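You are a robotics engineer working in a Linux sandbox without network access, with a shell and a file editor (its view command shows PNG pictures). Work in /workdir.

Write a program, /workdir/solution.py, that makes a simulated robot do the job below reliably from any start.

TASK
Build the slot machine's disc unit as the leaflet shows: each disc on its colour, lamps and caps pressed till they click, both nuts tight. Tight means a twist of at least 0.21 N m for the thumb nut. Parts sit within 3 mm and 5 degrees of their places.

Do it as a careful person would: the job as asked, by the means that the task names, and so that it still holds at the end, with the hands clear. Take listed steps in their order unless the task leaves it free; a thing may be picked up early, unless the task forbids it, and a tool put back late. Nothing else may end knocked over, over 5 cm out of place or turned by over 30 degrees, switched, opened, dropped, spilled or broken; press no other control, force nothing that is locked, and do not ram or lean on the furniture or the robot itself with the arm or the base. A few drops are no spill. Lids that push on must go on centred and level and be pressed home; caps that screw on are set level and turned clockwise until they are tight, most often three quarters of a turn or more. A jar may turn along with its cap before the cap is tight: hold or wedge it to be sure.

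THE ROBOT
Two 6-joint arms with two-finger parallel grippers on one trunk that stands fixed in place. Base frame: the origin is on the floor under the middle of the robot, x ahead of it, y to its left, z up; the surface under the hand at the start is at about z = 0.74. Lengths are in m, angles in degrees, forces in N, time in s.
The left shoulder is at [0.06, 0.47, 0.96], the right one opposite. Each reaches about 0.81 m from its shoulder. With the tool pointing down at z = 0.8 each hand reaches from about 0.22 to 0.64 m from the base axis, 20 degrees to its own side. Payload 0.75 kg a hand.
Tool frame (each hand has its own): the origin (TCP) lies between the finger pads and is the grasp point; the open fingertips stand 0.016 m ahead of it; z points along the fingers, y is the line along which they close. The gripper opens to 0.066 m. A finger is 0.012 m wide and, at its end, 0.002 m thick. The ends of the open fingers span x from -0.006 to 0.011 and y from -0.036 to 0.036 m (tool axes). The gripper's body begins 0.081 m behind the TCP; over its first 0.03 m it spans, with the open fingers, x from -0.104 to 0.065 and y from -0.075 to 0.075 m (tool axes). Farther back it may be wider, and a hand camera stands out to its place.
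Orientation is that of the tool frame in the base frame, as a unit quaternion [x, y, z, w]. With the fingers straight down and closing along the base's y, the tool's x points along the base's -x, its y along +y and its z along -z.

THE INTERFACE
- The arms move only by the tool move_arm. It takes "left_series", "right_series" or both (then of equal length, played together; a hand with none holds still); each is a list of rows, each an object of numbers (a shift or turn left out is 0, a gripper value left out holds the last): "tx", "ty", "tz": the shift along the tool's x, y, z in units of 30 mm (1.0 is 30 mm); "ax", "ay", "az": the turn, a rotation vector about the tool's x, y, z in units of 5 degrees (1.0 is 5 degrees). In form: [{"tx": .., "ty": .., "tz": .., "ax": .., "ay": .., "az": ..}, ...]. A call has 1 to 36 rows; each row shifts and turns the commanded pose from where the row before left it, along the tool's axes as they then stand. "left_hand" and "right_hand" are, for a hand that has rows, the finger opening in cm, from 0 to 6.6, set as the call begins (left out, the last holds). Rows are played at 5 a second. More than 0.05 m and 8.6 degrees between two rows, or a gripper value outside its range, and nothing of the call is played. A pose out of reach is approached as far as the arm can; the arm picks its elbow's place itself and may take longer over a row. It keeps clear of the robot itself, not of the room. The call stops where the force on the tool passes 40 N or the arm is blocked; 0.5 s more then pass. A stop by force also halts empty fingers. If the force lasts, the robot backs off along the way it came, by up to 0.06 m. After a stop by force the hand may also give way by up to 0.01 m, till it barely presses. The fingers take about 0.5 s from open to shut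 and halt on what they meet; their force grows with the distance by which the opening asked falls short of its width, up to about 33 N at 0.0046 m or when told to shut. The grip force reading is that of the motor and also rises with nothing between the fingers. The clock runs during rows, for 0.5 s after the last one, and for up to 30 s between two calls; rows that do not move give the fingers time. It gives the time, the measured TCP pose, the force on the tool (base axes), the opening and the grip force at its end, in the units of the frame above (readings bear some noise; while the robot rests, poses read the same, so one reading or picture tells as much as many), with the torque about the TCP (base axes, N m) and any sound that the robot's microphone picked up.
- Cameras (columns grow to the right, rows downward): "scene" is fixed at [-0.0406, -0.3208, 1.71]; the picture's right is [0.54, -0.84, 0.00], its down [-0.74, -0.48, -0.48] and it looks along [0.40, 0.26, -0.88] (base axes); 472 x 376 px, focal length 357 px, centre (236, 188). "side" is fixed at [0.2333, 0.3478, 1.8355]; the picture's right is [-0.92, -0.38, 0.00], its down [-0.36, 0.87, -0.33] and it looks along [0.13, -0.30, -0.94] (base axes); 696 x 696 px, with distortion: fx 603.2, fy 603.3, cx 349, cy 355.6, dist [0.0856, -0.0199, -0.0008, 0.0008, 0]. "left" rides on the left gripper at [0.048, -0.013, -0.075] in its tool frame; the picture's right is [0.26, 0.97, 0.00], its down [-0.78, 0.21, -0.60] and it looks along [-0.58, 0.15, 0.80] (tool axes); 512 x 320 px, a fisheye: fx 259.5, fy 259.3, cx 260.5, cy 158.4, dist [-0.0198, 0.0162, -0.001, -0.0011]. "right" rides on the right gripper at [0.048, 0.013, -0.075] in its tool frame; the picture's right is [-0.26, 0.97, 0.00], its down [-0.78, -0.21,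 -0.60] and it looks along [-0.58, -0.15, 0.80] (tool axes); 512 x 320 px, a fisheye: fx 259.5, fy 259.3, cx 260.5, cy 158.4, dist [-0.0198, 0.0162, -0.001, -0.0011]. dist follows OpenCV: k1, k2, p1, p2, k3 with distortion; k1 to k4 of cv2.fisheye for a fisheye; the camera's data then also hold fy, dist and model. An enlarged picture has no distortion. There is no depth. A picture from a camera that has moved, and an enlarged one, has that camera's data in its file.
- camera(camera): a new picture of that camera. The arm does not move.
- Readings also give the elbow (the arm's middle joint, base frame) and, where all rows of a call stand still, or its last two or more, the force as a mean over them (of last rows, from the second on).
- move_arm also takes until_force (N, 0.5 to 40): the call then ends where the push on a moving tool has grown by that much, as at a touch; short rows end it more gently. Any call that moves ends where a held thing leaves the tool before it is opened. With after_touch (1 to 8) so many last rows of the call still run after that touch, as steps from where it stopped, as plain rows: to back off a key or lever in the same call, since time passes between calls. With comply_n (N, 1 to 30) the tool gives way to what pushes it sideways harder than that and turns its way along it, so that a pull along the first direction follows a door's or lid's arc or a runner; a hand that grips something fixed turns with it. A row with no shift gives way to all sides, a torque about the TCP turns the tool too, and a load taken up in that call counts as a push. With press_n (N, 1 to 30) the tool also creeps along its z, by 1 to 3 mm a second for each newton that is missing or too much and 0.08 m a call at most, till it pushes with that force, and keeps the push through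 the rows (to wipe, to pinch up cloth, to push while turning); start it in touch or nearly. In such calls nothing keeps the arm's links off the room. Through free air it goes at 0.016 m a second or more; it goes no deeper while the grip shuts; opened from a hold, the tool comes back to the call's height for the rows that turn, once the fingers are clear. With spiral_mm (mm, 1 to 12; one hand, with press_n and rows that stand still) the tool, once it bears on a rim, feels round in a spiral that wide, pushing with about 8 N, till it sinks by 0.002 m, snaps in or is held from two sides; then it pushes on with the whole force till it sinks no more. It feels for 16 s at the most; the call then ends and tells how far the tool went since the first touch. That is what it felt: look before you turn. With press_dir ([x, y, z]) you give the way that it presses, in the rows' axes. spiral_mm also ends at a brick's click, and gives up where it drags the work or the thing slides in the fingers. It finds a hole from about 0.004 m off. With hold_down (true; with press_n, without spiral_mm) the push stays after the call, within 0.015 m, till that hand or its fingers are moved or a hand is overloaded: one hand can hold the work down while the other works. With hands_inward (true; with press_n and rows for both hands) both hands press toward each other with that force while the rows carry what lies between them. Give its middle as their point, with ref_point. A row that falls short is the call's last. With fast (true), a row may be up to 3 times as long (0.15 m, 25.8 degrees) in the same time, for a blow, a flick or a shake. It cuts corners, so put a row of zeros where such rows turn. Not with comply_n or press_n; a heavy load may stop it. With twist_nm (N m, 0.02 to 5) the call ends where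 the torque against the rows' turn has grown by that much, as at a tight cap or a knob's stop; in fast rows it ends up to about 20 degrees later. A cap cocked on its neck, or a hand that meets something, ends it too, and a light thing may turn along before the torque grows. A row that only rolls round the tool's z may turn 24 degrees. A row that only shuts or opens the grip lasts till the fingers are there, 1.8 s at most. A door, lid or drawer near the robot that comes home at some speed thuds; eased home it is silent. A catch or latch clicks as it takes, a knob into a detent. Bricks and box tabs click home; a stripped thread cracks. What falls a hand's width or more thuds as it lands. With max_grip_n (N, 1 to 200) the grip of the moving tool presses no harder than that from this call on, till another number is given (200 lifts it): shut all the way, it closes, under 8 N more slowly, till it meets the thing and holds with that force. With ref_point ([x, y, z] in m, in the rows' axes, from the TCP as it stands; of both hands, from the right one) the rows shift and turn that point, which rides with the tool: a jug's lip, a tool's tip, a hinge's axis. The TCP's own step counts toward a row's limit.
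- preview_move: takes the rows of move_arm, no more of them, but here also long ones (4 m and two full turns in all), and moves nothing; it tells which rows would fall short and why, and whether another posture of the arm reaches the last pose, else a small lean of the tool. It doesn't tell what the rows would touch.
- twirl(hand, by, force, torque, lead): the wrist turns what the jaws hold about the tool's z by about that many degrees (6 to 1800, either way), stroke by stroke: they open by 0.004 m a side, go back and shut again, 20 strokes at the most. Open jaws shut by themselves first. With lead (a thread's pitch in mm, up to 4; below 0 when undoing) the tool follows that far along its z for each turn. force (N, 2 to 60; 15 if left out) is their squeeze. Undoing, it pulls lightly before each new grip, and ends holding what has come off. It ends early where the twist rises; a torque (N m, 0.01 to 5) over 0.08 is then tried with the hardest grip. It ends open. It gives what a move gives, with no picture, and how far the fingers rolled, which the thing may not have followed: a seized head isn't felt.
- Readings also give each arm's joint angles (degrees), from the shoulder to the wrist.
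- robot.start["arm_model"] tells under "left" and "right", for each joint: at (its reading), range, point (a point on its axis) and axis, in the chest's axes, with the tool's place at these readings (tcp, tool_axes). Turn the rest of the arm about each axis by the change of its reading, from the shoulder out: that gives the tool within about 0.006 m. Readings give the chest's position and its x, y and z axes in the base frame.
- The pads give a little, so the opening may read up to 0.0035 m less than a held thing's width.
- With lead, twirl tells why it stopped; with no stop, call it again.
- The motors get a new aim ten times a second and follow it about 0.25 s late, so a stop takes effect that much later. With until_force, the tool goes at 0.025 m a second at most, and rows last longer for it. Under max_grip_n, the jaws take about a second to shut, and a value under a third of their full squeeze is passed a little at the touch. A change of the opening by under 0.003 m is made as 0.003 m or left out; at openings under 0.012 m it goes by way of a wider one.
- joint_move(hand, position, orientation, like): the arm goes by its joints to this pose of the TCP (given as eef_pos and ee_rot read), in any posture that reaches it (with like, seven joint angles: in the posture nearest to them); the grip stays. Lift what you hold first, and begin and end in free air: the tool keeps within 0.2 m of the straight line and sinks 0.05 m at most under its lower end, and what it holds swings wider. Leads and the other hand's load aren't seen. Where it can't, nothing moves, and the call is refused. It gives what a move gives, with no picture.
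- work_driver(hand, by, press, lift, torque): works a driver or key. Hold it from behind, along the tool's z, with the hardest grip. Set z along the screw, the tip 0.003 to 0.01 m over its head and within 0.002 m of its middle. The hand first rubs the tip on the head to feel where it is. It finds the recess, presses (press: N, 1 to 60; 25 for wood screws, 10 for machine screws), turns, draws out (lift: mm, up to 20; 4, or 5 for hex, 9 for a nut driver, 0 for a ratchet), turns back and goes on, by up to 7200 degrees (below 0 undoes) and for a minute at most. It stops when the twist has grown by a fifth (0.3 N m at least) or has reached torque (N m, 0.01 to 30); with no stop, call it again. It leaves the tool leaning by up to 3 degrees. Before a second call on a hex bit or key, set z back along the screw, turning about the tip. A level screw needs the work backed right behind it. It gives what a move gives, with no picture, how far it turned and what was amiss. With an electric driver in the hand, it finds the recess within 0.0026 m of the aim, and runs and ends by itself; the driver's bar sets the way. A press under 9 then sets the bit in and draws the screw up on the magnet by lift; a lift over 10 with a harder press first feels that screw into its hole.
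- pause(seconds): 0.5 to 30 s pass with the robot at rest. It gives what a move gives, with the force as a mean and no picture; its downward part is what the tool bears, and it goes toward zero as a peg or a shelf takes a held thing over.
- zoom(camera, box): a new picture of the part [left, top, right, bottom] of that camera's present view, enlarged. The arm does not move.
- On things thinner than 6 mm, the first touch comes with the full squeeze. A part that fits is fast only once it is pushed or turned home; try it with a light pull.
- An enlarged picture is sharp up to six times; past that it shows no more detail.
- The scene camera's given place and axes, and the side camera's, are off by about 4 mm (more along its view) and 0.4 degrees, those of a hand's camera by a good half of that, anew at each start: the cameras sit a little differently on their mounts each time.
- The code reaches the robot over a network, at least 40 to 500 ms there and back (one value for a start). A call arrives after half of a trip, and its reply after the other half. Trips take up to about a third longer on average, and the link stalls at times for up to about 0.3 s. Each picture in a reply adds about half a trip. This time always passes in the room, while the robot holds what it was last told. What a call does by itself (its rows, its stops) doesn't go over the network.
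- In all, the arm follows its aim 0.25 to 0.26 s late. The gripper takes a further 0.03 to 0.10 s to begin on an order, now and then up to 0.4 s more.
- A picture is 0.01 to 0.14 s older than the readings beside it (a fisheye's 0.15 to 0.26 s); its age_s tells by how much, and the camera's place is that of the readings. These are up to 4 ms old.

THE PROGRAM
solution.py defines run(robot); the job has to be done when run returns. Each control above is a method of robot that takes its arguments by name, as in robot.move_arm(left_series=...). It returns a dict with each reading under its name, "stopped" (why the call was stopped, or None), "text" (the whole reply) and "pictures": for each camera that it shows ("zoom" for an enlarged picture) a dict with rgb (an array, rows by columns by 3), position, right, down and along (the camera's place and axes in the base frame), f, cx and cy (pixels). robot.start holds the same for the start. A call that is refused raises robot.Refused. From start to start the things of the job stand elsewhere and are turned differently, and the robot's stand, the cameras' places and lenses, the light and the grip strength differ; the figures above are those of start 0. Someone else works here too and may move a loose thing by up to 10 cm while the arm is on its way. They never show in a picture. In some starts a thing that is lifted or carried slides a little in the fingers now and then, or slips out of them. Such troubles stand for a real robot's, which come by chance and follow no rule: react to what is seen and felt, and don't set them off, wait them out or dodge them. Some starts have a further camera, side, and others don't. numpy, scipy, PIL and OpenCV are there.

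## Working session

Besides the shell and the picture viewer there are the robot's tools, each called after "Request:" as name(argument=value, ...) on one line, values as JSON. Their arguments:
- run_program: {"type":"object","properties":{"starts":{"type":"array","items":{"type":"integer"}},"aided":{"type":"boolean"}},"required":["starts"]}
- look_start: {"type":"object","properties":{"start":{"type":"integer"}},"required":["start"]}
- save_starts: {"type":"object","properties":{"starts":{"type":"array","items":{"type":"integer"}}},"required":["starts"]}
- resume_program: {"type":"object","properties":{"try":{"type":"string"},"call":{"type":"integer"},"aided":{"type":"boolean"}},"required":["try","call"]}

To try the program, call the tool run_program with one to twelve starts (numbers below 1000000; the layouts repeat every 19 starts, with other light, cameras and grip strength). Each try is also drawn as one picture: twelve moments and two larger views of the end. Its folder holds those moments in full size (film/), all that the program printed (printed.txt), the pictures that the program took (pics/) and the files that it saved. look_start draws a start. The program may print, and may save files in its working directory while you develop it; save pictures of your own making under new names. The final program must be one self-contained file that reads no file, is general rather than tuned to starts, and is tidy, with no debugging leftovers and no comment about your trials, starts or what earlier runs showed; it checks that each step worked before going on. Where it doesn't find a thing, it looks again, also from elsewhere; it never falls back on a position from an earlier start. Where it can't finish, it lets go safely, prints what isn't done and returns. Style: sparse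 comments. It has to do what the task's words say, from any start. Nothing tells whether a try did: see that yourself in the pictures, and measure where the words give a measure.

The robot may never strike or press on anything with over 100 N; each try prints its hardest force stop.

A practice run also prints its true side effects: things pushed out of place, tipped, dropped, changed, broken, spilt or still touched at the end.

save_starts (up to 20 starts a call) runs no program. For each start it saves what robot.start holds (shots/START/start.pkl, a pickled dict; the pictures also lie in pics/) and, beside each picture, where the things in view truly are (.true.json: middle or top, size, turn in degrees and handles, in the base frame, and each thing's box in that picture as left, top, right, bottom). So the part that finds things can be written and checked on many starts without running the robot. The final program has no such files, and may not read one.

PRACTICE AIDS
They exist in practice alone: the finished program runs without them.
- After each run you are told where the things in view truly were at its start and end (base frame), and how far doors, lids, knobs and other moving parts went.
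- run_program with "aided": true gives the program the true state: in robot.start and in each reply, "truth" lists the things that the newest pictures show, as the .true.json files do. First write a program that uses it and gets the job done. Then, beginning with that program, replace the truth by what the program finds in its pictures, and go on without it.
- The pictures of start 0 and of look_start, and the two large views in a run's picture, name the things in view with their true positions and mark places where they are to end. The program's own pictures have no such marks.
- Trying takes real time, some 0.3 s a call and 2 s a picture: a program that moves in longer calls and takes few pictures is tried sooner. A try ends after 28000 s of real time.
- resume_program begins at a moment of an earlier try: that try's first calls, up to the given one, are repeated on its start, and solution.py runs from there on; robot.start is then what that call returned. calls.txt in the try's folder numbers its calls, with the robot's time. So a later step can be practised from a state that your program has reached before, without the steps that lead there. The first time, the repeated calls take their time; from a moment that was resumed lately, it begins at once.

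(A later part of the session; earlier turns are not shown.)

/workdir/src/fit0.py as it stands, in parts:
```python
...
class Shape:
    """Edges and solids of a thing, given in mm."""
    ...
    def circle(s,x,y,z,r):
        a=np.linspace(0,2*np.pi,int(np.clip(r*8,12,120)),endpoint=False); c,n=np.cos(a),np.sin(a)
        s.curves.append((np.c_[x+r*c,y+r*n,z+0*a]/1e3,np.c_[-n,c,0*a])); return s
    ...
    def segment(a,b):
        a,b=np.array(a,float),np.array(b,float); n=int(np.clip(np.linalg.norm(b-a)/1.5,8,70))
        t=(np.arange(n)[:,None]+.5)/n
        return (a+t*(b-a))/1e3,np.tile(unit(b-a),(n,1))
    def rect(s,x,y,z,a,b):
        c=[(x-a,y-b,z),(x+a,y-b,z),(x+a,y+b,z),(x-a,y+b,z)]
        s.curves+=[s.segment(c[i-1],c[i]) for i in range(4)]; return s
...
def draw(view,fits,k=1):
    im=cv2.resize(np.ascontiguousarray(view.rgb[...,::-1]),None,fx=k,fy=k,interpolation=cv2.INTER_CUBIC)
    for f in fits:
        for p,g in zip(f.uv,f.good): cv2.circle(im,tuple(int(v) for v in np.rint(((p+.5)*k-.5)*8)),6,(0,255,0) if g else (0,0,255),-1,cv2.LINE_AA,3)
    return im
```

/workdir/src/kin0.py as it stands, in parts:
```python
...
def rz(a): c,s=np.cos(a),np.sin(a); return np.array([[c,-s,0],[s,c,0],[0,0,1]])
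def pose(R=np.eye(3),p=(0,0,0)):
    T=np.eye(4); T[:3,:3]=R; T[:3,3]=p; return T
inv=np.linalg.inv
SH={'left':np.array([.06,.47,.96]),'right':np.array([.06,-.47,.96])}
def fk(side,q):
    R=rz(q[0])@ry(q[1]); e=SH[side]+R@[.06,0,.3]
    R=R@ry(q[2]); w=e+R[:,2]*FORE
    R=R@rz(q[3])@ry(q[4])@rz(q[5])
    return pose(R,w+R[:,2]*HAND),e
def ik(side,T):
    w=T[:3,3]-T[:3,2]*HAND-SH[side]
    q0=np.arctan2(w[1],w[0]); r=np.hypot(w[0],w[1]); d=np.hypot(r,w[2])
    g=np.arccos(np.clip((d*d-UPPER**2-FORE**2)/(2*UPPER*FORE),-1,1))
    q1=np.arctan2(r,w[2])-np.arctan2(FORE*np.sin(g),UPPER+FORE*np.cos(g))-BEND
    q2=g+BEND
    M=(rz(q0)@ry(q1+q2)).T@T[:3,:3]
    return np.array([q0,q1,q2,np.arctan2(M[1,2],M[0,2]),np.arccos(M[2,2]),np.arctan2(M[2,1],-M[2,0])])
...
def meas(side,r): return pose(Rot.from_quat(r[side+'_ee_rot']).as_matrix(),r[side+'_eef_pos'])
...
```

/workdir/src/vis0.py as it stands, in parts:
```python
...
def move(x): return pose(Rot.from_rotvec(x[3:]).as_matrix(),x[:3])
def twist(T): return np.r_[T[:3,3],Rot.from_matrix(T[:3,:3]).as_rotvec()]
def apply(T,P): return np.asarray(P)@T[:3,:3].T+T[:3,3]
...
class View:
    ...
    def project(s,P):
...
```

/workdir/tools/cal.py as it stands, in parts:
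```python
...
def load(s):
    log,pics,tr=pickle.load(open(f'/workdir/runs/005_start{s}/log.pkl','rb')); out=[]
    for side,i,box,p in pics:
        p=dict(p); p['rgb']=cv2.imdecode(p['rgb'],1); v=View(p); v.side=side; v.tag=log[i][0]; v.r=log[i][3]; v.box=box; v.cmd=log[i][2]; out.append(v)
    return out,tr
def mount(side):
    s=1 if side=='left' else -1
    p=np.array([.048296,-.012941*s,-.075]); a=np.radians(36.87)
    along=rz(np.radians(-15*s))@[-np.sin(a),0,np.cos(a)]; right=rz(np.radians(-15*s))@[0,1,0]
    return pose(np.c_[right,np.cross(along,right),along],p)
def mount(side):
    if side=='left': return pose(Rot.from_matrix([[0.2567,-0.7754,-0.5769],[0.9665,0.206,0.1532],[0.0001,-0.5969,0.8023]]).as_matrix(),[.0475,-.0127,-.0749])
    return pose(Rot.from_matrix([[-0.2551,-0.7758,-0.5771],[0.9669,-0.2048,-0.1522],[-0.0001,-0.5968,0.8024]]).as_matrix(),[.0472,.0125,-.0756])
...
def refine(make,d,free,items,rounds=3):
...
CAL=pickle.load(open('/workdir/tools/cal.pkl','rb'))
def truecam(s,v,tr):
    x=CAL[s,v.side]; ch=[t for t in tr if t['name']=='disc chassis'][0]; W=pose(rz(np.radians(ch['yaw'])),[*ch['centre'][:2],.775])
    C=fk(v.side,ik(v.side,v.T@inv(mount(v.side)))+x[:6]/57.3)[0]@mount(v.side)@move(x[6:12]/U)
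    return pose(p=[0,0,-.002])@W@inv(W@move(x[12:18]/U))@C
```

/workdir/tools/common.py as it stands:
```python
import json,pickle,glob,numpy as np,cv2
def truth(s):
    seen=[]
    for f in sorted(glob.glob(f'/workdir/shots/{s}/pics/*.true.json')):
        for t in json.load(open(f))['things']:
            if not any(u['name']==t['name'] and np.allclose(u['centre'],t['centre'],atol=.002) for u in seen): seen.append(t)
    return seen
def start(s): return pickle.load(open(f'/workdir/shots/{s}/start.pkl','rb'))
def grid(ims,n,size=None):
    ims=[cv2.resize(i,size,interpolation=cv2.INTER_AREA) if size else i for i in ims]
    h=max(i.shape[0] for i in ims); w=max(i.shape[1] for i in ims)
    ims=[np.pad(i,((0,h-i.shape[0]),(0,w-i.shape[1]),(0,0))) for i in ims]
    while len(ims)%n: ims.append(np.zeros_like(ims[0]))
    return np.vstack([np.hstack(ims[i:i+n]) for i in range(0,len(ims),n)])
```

View /tmp/a.png

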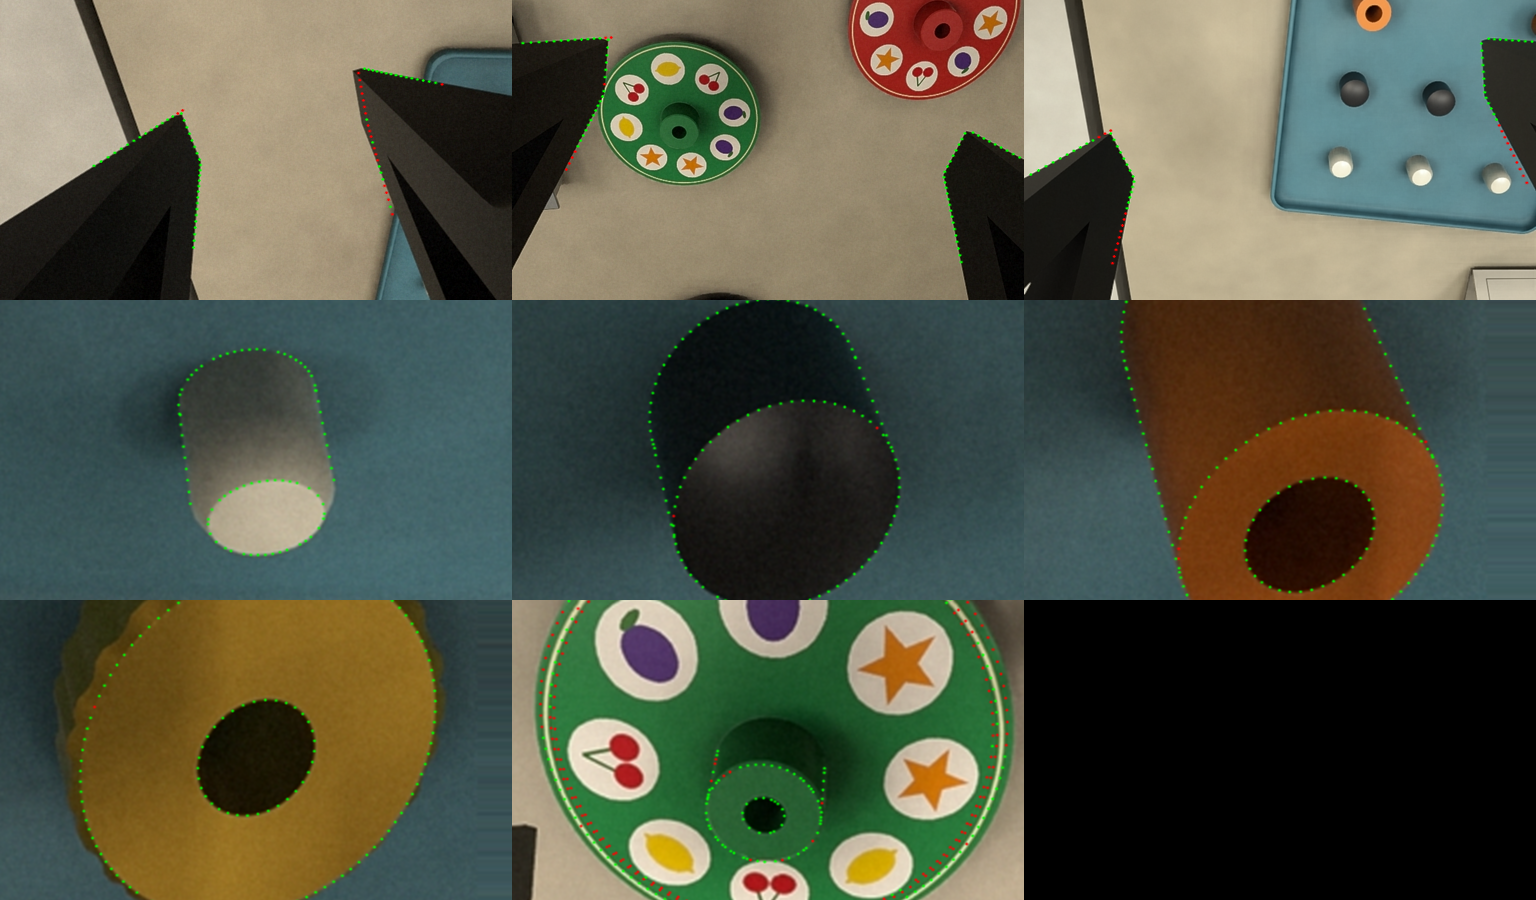

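```bash
cd /workdir; sed -i 's/pose(p=\[0,0,-.002\])@W/pose(p=[0,0,-.003])@W/' tools/cal.py; cat > /tmp/f.py <<'E'
exec(open('tools/cal.py').read())
def fingers(w,zt,**k):
    S=Shape()
    for sg,n in ((1,'p'),(-1,'m')):
        a,e,t,T,b,a2,b3,f=[k[x+n] for x in ('a','e','t','T','b','c','d','f')]
        y=lambda k:sg*(w/2+k)
        S.curves+=[S.segment((a,y(t),zt),(b,y(T),-4)),S.segment((a2,y(e),zt),(b3,y(f),-4)),S.segment((a,y(e),zt),(a2,y(e),zt))]
    return S
for side in ('right','left',None):
  d=dict(zt=16,w=66)
  for n in 'pm': d.update({'a'+n:9,'e'+n:0,'t'+n:1,'T'+n:9,'b'+n:13.5,'c'+n:-1.5,'d'+n:-6,'f'+n:0})
  items=[]
  for s in (1,4,7):
    for v in load(s)[0]:
        w=v.r[v.side+'_grip_width']*1e3
        if v.box and w>25 and v.tag=='grip' and side in(None,v.side):
            M0=inv(mount(v.side)@move(CAL[s,v.side][6:12]/U)); cov=np.diag((np.array([.4,.4,1,.07,.07,.07])/U)**2)
            items.append([v,M0,cov,None,M0,dict(w=w)])
  fits=refine(fingers,d,[k for k in d if k not in('w','zt')],items,14)
  print(np.round([f.score for f in fits],2))
print(np.array([twist(inv(I[1])@f.M)*U for I,f in zip(items,fits)]).round(2)[:,:3].T, [I[5]['w'] for I in items])
ims=[draw(items[i][0],[fits[i]])[150:450] for i in (0,3,9)]
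def disc(r1,r2,t,rh,h,ri,R): return Shape().circle(0,0,t,r1).circle(0,0,t,r2).rod(0,0,rh,t,h).circle(0,0,t,rh).circle(0,0,h,rh).circle(0,0,h,ri).circle(0,0,t,R)
def bar(L,W,rw,rh,xh,t):
    S=Shape().rect(0,0,t,L,W).rect(0,0,0,L,W).box((-L,-W,0),(L,W,t))
    for x,r in ((-xh,rh),(xh,rh),(0,rw),(110,rw),(-110,rw)): S.circle(x,0,t,r)
    return S
for name,mk,d,free in [('fruit disc',disc,dict(r1=47.2,r2=48.2,t=15,rh=12.05,h=30.1,ri=4.45,R=50),['r1','r2','t','rh','h','ri']),('window bar',bar,dict(L=200,W=18.1,rw=13.05,rh=5.05,xh=185,t=6),['L','W','rw','rh','t'])]:
    items=[]
    for s in (1,4,7):
        V,tr=load(s)
        for v in V:
            if v.tag!=name: continue
            for t in tr:
                if t['name']!=name: continue
                M0=inv(truecam(s,v,tr))@pose(rz(np.radians(t['yaw'])),[*t['centre'][:2],t['foot_top_z'][0]]); uv=v.project(M0[:3,3])
                if name[0]=='f' and (not((uv>50).all() and (uv<450).all()) or M0[2,3]>.2): continue
                cov=np.diag((np.array([3,3,1,.25,.25,.001 if name[0]=='f' else 1])/U)**2)
                f=fit(v,mk(**d),M0,cov,search=30)
                if f.score>.3: items.append([v,M0,cov,None,f.M])
    print(name,len(items)); fits=refine(mk,d,free,items,10); print(np.round([f.score for f in fits],2)); print(np.array([twist(inv(I[1])@f.M)*U for I,f in zip(items,fits)])[:,2].round(1))
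    ims.append(draw(items[1][0],[fits[1]])[:300])
cv2.imwrite('/tmp/a.png',grid(ims,3))
for s in range(19):
    T=truth(s); ch=[t for t in T if t['name']=='disc chassis'][0]; W=pose(rz(np.radians(ch['yaw'])),ch['centre'])
    dist=lambda p,side:np.linalg.norm((np.array(p)-SH[side])[:2])
    P=sorted([apply(W,[x,-.031,0]) for x in(-.185,-.11,0,.11,.185)],key=lambda p:p[1]); A=sorted([apply(W,[x,.003,0]) for x in(-.11,0,.11)],key=lambda p:p[1])
    print(s,'studs %.3f %.3f'%(dist(P[0],'right'),dist(P[4],'left')),'axR',np.round([dist(p,'right') for p in A],2),'axL',np.round([dist(p,'left') for p in A],2),'disc %.2f'%max(dist(t['centre'],'left') for t in T if t['name']=='fruit disc'),'%.2f'%min(dist(t['centre'],'left') for t in T if t['name']=='fruit disc'),'parts',np.round(np.percentile([dist(t['centre'],'right') for t in T if t['name'] in('lamp','thumb nut')],[0,100]),2))
E
python3 /tmp/f.py
```

```text
ap=8.55(0.38) ep=-0.12(0.17) tp=2.31(0.72) Tp=11.62(1.04) bp=12.31(0.53) cp=-1.23(0.25) dp=-8.58(0.37) fp=1.93(0.18) am=7.79(0.45) em=-0.17(0.20) tm=4.23(1.30) Tm=13.26(1.42) bm=11.71(0.49) cm=-1.42(0.24) dm=-9.27(0.42) fm=2.20(0.26)
[1.   1.   1.   1.   0.99 0.98]
ap=8.54(0.35) ep=-0.36(0.20) tp=1.28(0.84) Tp=9.91(0.95) bp=12.63(0.38) cp=-1.38(0.20) dp=-8.83(0.39) fp=1.80(0.26) am=8.57(0.36) em=0.05(0.22) tm=1.85(0.59) Tm=11.02(0.63) bm=12.38(0.39) cm=-1.46(0.23) dm=-4.01(0.36) fm=0.35(0.22)
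[0.9  1.   0.89 1.   0.87 1.  ]
ap=8.67(0.17) ep=-0.26(0.12) tp=2.47(0.33) Tp=11.18(0.39) bp=12.71(0.19) cp=-0.98(0.13) dp=-8.26(0.18) fp=1.80(0.13) am=8.38(0.15) em=-0.02(0.12) tm=3.21(0.31) Tm=12.05(0.35) bm=12.34(0.16) cm=-1.16(0.13) dm=-8.47(0.17) fm=2.01(0.13)
[1.   1.   1.   1.   0.99 1.   1.   0.98 1.   1.   1.   1.  ]
[[-0.2  -0.31 -0.19 -0.25 -0.45 -0.32 -0.33 -0.26 -0.31 -0.17 -0.23 -0.17]
 [ 0.13  0.09 -0.24 -0.21  0.07  0.11 -0.17 -0.17  0.16  0.17  0.05  0.04]
 [-0.23  0.3   0.16  0.61 -0.04 -0.09 -0.37 -0.22  0.27  0.23  0.03  0.23]] [29.9, 66.0, 29.9, 66.0, 30.0, 66.0, 30.0, 66.0, 30.4, 66.0, 30.0, 66.0]
fruit disc 6
r1=47.28(0.03) r2=48.20(0.03) t=14.73(0.10) rh=12.04(0.02) h=30.05(0.09) ri=4.26(0.03)
[0.95 0.97 0.93 0.97 0.97 0.97]
[-0.   0.1  0.   0.4  0.   0.2]
window bar 6
L=200.05(0.04) W=17.95(0.02) rw=12.38(0.03) rh=4.75(0.02) t=6.09(0.09)
[0.78 0.63 0.75 0.73 0.83 0.83]
[0.7 0.5 0.1 0.4 0.2 0.5]
0 studs 0.532 0.575 axR [0.56 0.64 0.74] axL [0.72 0.64 0.58] disc 0.68 0.38 parts [0.21 0.39]
1 studs 0.543 0.399 axR [0.62 0.7  0.79] axL [0.63 0.55 0.47] disc 0.61 0.33 parts [0.44 0.62]
2 studs 0.494 0.451 axR [0.57 0.67 0.76] axL [0.65 0.58 0.51] disc 0.48 0.25 parts [0.4  0.58]
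3 studs 0.527 0.486 axR [0.61 0.71 0.82] axL [0.6  0.56 0.53] disc 0.66 0.41 parts [0.27 0.45]
4 studs 0.470 0.520 axR [0.55 0.63 0.72] axL [0.74 0.66 0.59] disc 0.56 0.37 parts [0.27 0.45]
5 studs 0.452 0.424 axR [0.53 0.63 0.73] axL [0.63 0.55 0.49] disc 0.60 0.30 parts [0.33 0.51]
6 studs 0.462 0.500 axR [0.52 0.59 0.66] axL [0.77 0.67 0.58] disc 0.50 0.21 parts [0.39 0.55]
7 studs 0.507 0.488 axR [0.59 0.68 0.77] axL [0.68 0.61 0.55] disc 0.62 0.41 parts [0.27 0.46]
8 studs 0.571 0.601 axR [0.62 0.72 0.82] axL [0.67 0.61 0.58] disc 0.61 0.36 parts [0.27 0.45]
9 studs 0.476 0.484 axR [0.56 0.65 0.74] axL [0.69 0.61 0.55] disc 0.57 0.24 parts [0.34 0.51]
10 studs 0.360 0.509 axR [0.43 0.52 0.61] axL [0.76 0.67 0.59] disc 0.63 0.28 parts [0.21 0.39]
11 studs 0.488 0.507 axR [0.56 0.65 0.74] axL [0.72 0.64 0.57] disc 0.50 0.26 parts [0.42 0.6 ]
12 studs 0.404 0.465 axR [0.48 0.57 0.66] axL [0.71 0.62 0.54] disc 0.65 0.42 parts [0.15 0.34]
13 studs 0.470 0.517 axR [0.54 0.62 0.7 ] axL [0.75 0.67 0.59] disc 0.67 0.49 parts [0.21 0.39]
14 studs 0.450 0.338 axR [0.53 0.61 0.71] axL [0.61 0.51 0.42] disc 0.46 0.20 parts [0.3  0.48]
15 studs 0.364 0.485 axR [0.44 0.53 0.63] axL [0.72 0.64 0.56] disc 0.62 0.41 parts [0.14 0.32]
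16 studs 0.524 0.426 axR [0.6  0.69 0.78] axL [0.64 0.56 0.49] disc 0.54 0.29 parts [0.32 0.5 ]
17 studs 0.436 0.449 axR [0.52 0.61 0.71] axL [0.66 0.58 0.51] disc 0.48 0.31 parts [0.24 0.43]
18 studs 0.515 0.543 axR [0.6 0.7 0.8] axL [0.68 0.63 0.59] disc 0.53 0.36 parts [0.27 0.45]
```

View /tmp/a.png

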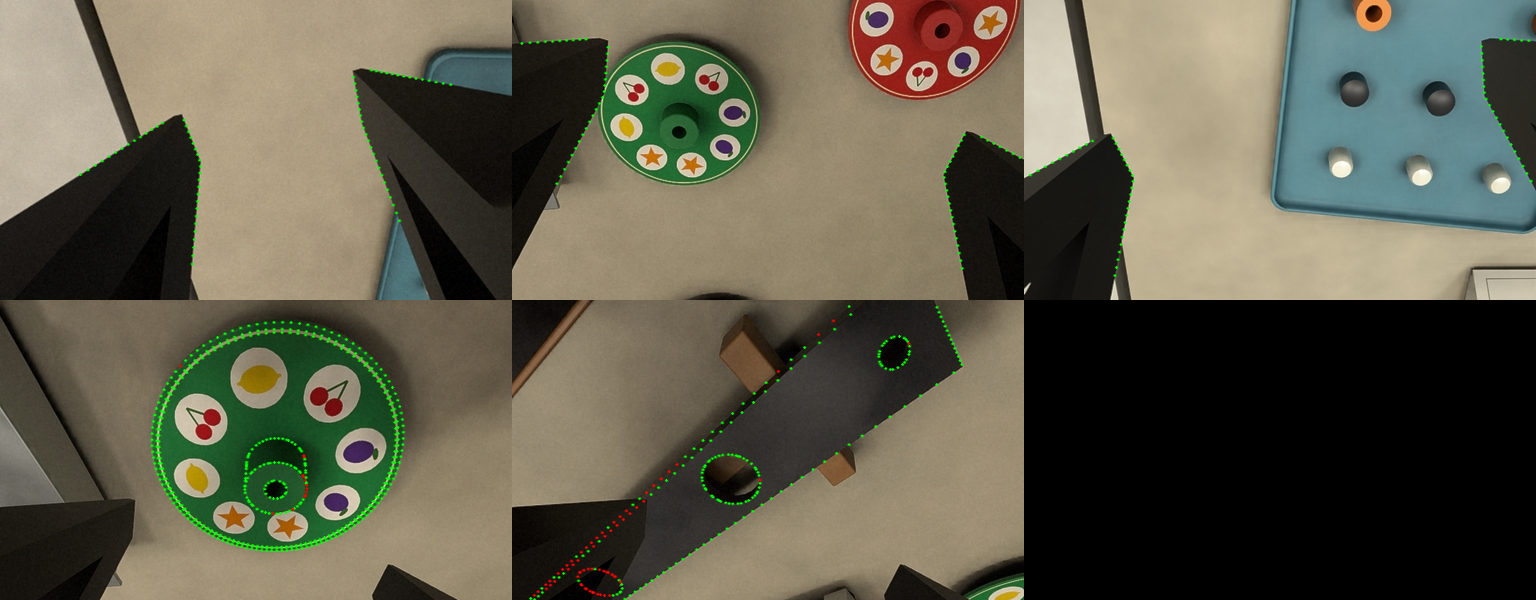

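```bash
cd /workdir
python3 - <<'E'
exec(open('tools/cal.py').read())
def jac(side,q):
    T=fk(side,q)[0]; J=[]
    for e in np.eye(6):
        B=fk(side,q+e*1e-6)[0]; J.append(np.r_[(B-T)[:3,3],Rot.from_matrix(B[:3,:3]@T[:3,:3].T).as_rotvec()]/1e-6)
    return np.array(J).T
for f,sides in (('004_start9',['left']),('005_start1',SH),('005_start4',SH),('005_start7',SH)):
  log=pickle.load(open(f'runs/{f}/log.pkl','rb'))[0]
  for side in sides:
    E=[];Tq=[];M=[];prev=None
    for tag,s,c,r in log:
        if s!=side or tag=='far': continue
        q=ik(side,meas(side,r)); E.append(ik(side,c)-q); Tq.append(jac(side,q).T@np.r_[r[side+'_force'],r[side+'_moment']]); M.append(q-(q if prev is None else prev)); prev=q
    E,Tq,M=map(np.array,(E,Tq,M))
    print(f,side[0],'K',[round(-np.polyfit(E[:,j],Tq[:,j],1)[0]) for j in range(6)],'t0',np.round([np.polyfit(E[:,j],Tq[:,j],1)[1] for j in range(6)],1))
    print('    +',np.round([np.degrees(E[M[:,j]>.01,j]).mean() if (M[:,j]>.01).any() else 0 for j in range(6)],2),'-',np.round([np.degrees(E[M[:,j]<-.01,j]).mean() if (M[:,j]<-.01).any() else 0 for j in range(6)],2))
E
```

```text
004_start9 l K [24, 37, 98, 13, 72, 8] t0 [-0.  -0.5 -0.7 -0.  -0.2  0. ]
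    + [ 0.27 -0.77 -0.11  0.19 -0.05  0.35] - [-0.05 -1.95 -0.82 -0.17 -0.16 -0.18]
005_start1 l K [34, 14, 187, 0, -127, 3] t0 [ 0.   0.  -1.4 -0.   0.1 -0. ]
    + [ 0.13 -0.34 -0.05  0.    0.05 -0.01] - [-0.32 -1.08 -0.93  0.   -0.15  0.18]
005_start1 r K [36, 3, 150, 15, -85, 6] t0 [-0.   0.1 -1.8 -0.1 -0.1 -0. ]
    + [ 0.21 -0.39 -0.19 -0.13  0.15 -0.03] - [-0.02 -1.67 -1.27  0.52 -0.02 -0.01]
005_start4 l K [47, -4, 125, -6, 40, 7] t0 [ 0.   0.1 -1.8 -0.  -0.4 -0. ]
    + [ 0.06 -0.3  -0.27  0.    0.11  0.52] - [-0.06 -1.53 -1.11  0.   -0.05 -0.03]
005_start4 r K [28, 10, 148, 5, -133, 6] t0 [-0.1  0.  -1.7 -0.  -0.2  0. ]
    + [ 0.2  -0.2  -0.19 -0.1   0.34 -0.15] - [-0.12 -1.11 -1.42  1.1  -0.1  -0.01]
005_start7 l K [18, 15, 175, 0, -124, 9] t0 [ 0.1  0.  -1.7 -0.  -0.2 -0. ]
    + [ 0.24 -0.4  -0.27  0.    0.23 -0.04] - [-0.1  -1.32 -1.14  0.   -0.06 -0.15]
005_start7 r K [28, -1, 175, 4, -41, 4] t0 [-0.1  0.2 -2.1 -0.  -0.4 -0. ]
    + [ 0.09 -0.31 -0.22 -0.    0.16 -0.39] - [-0.26 -1.32 -1.16  0.79 -0.1   0.15]
```

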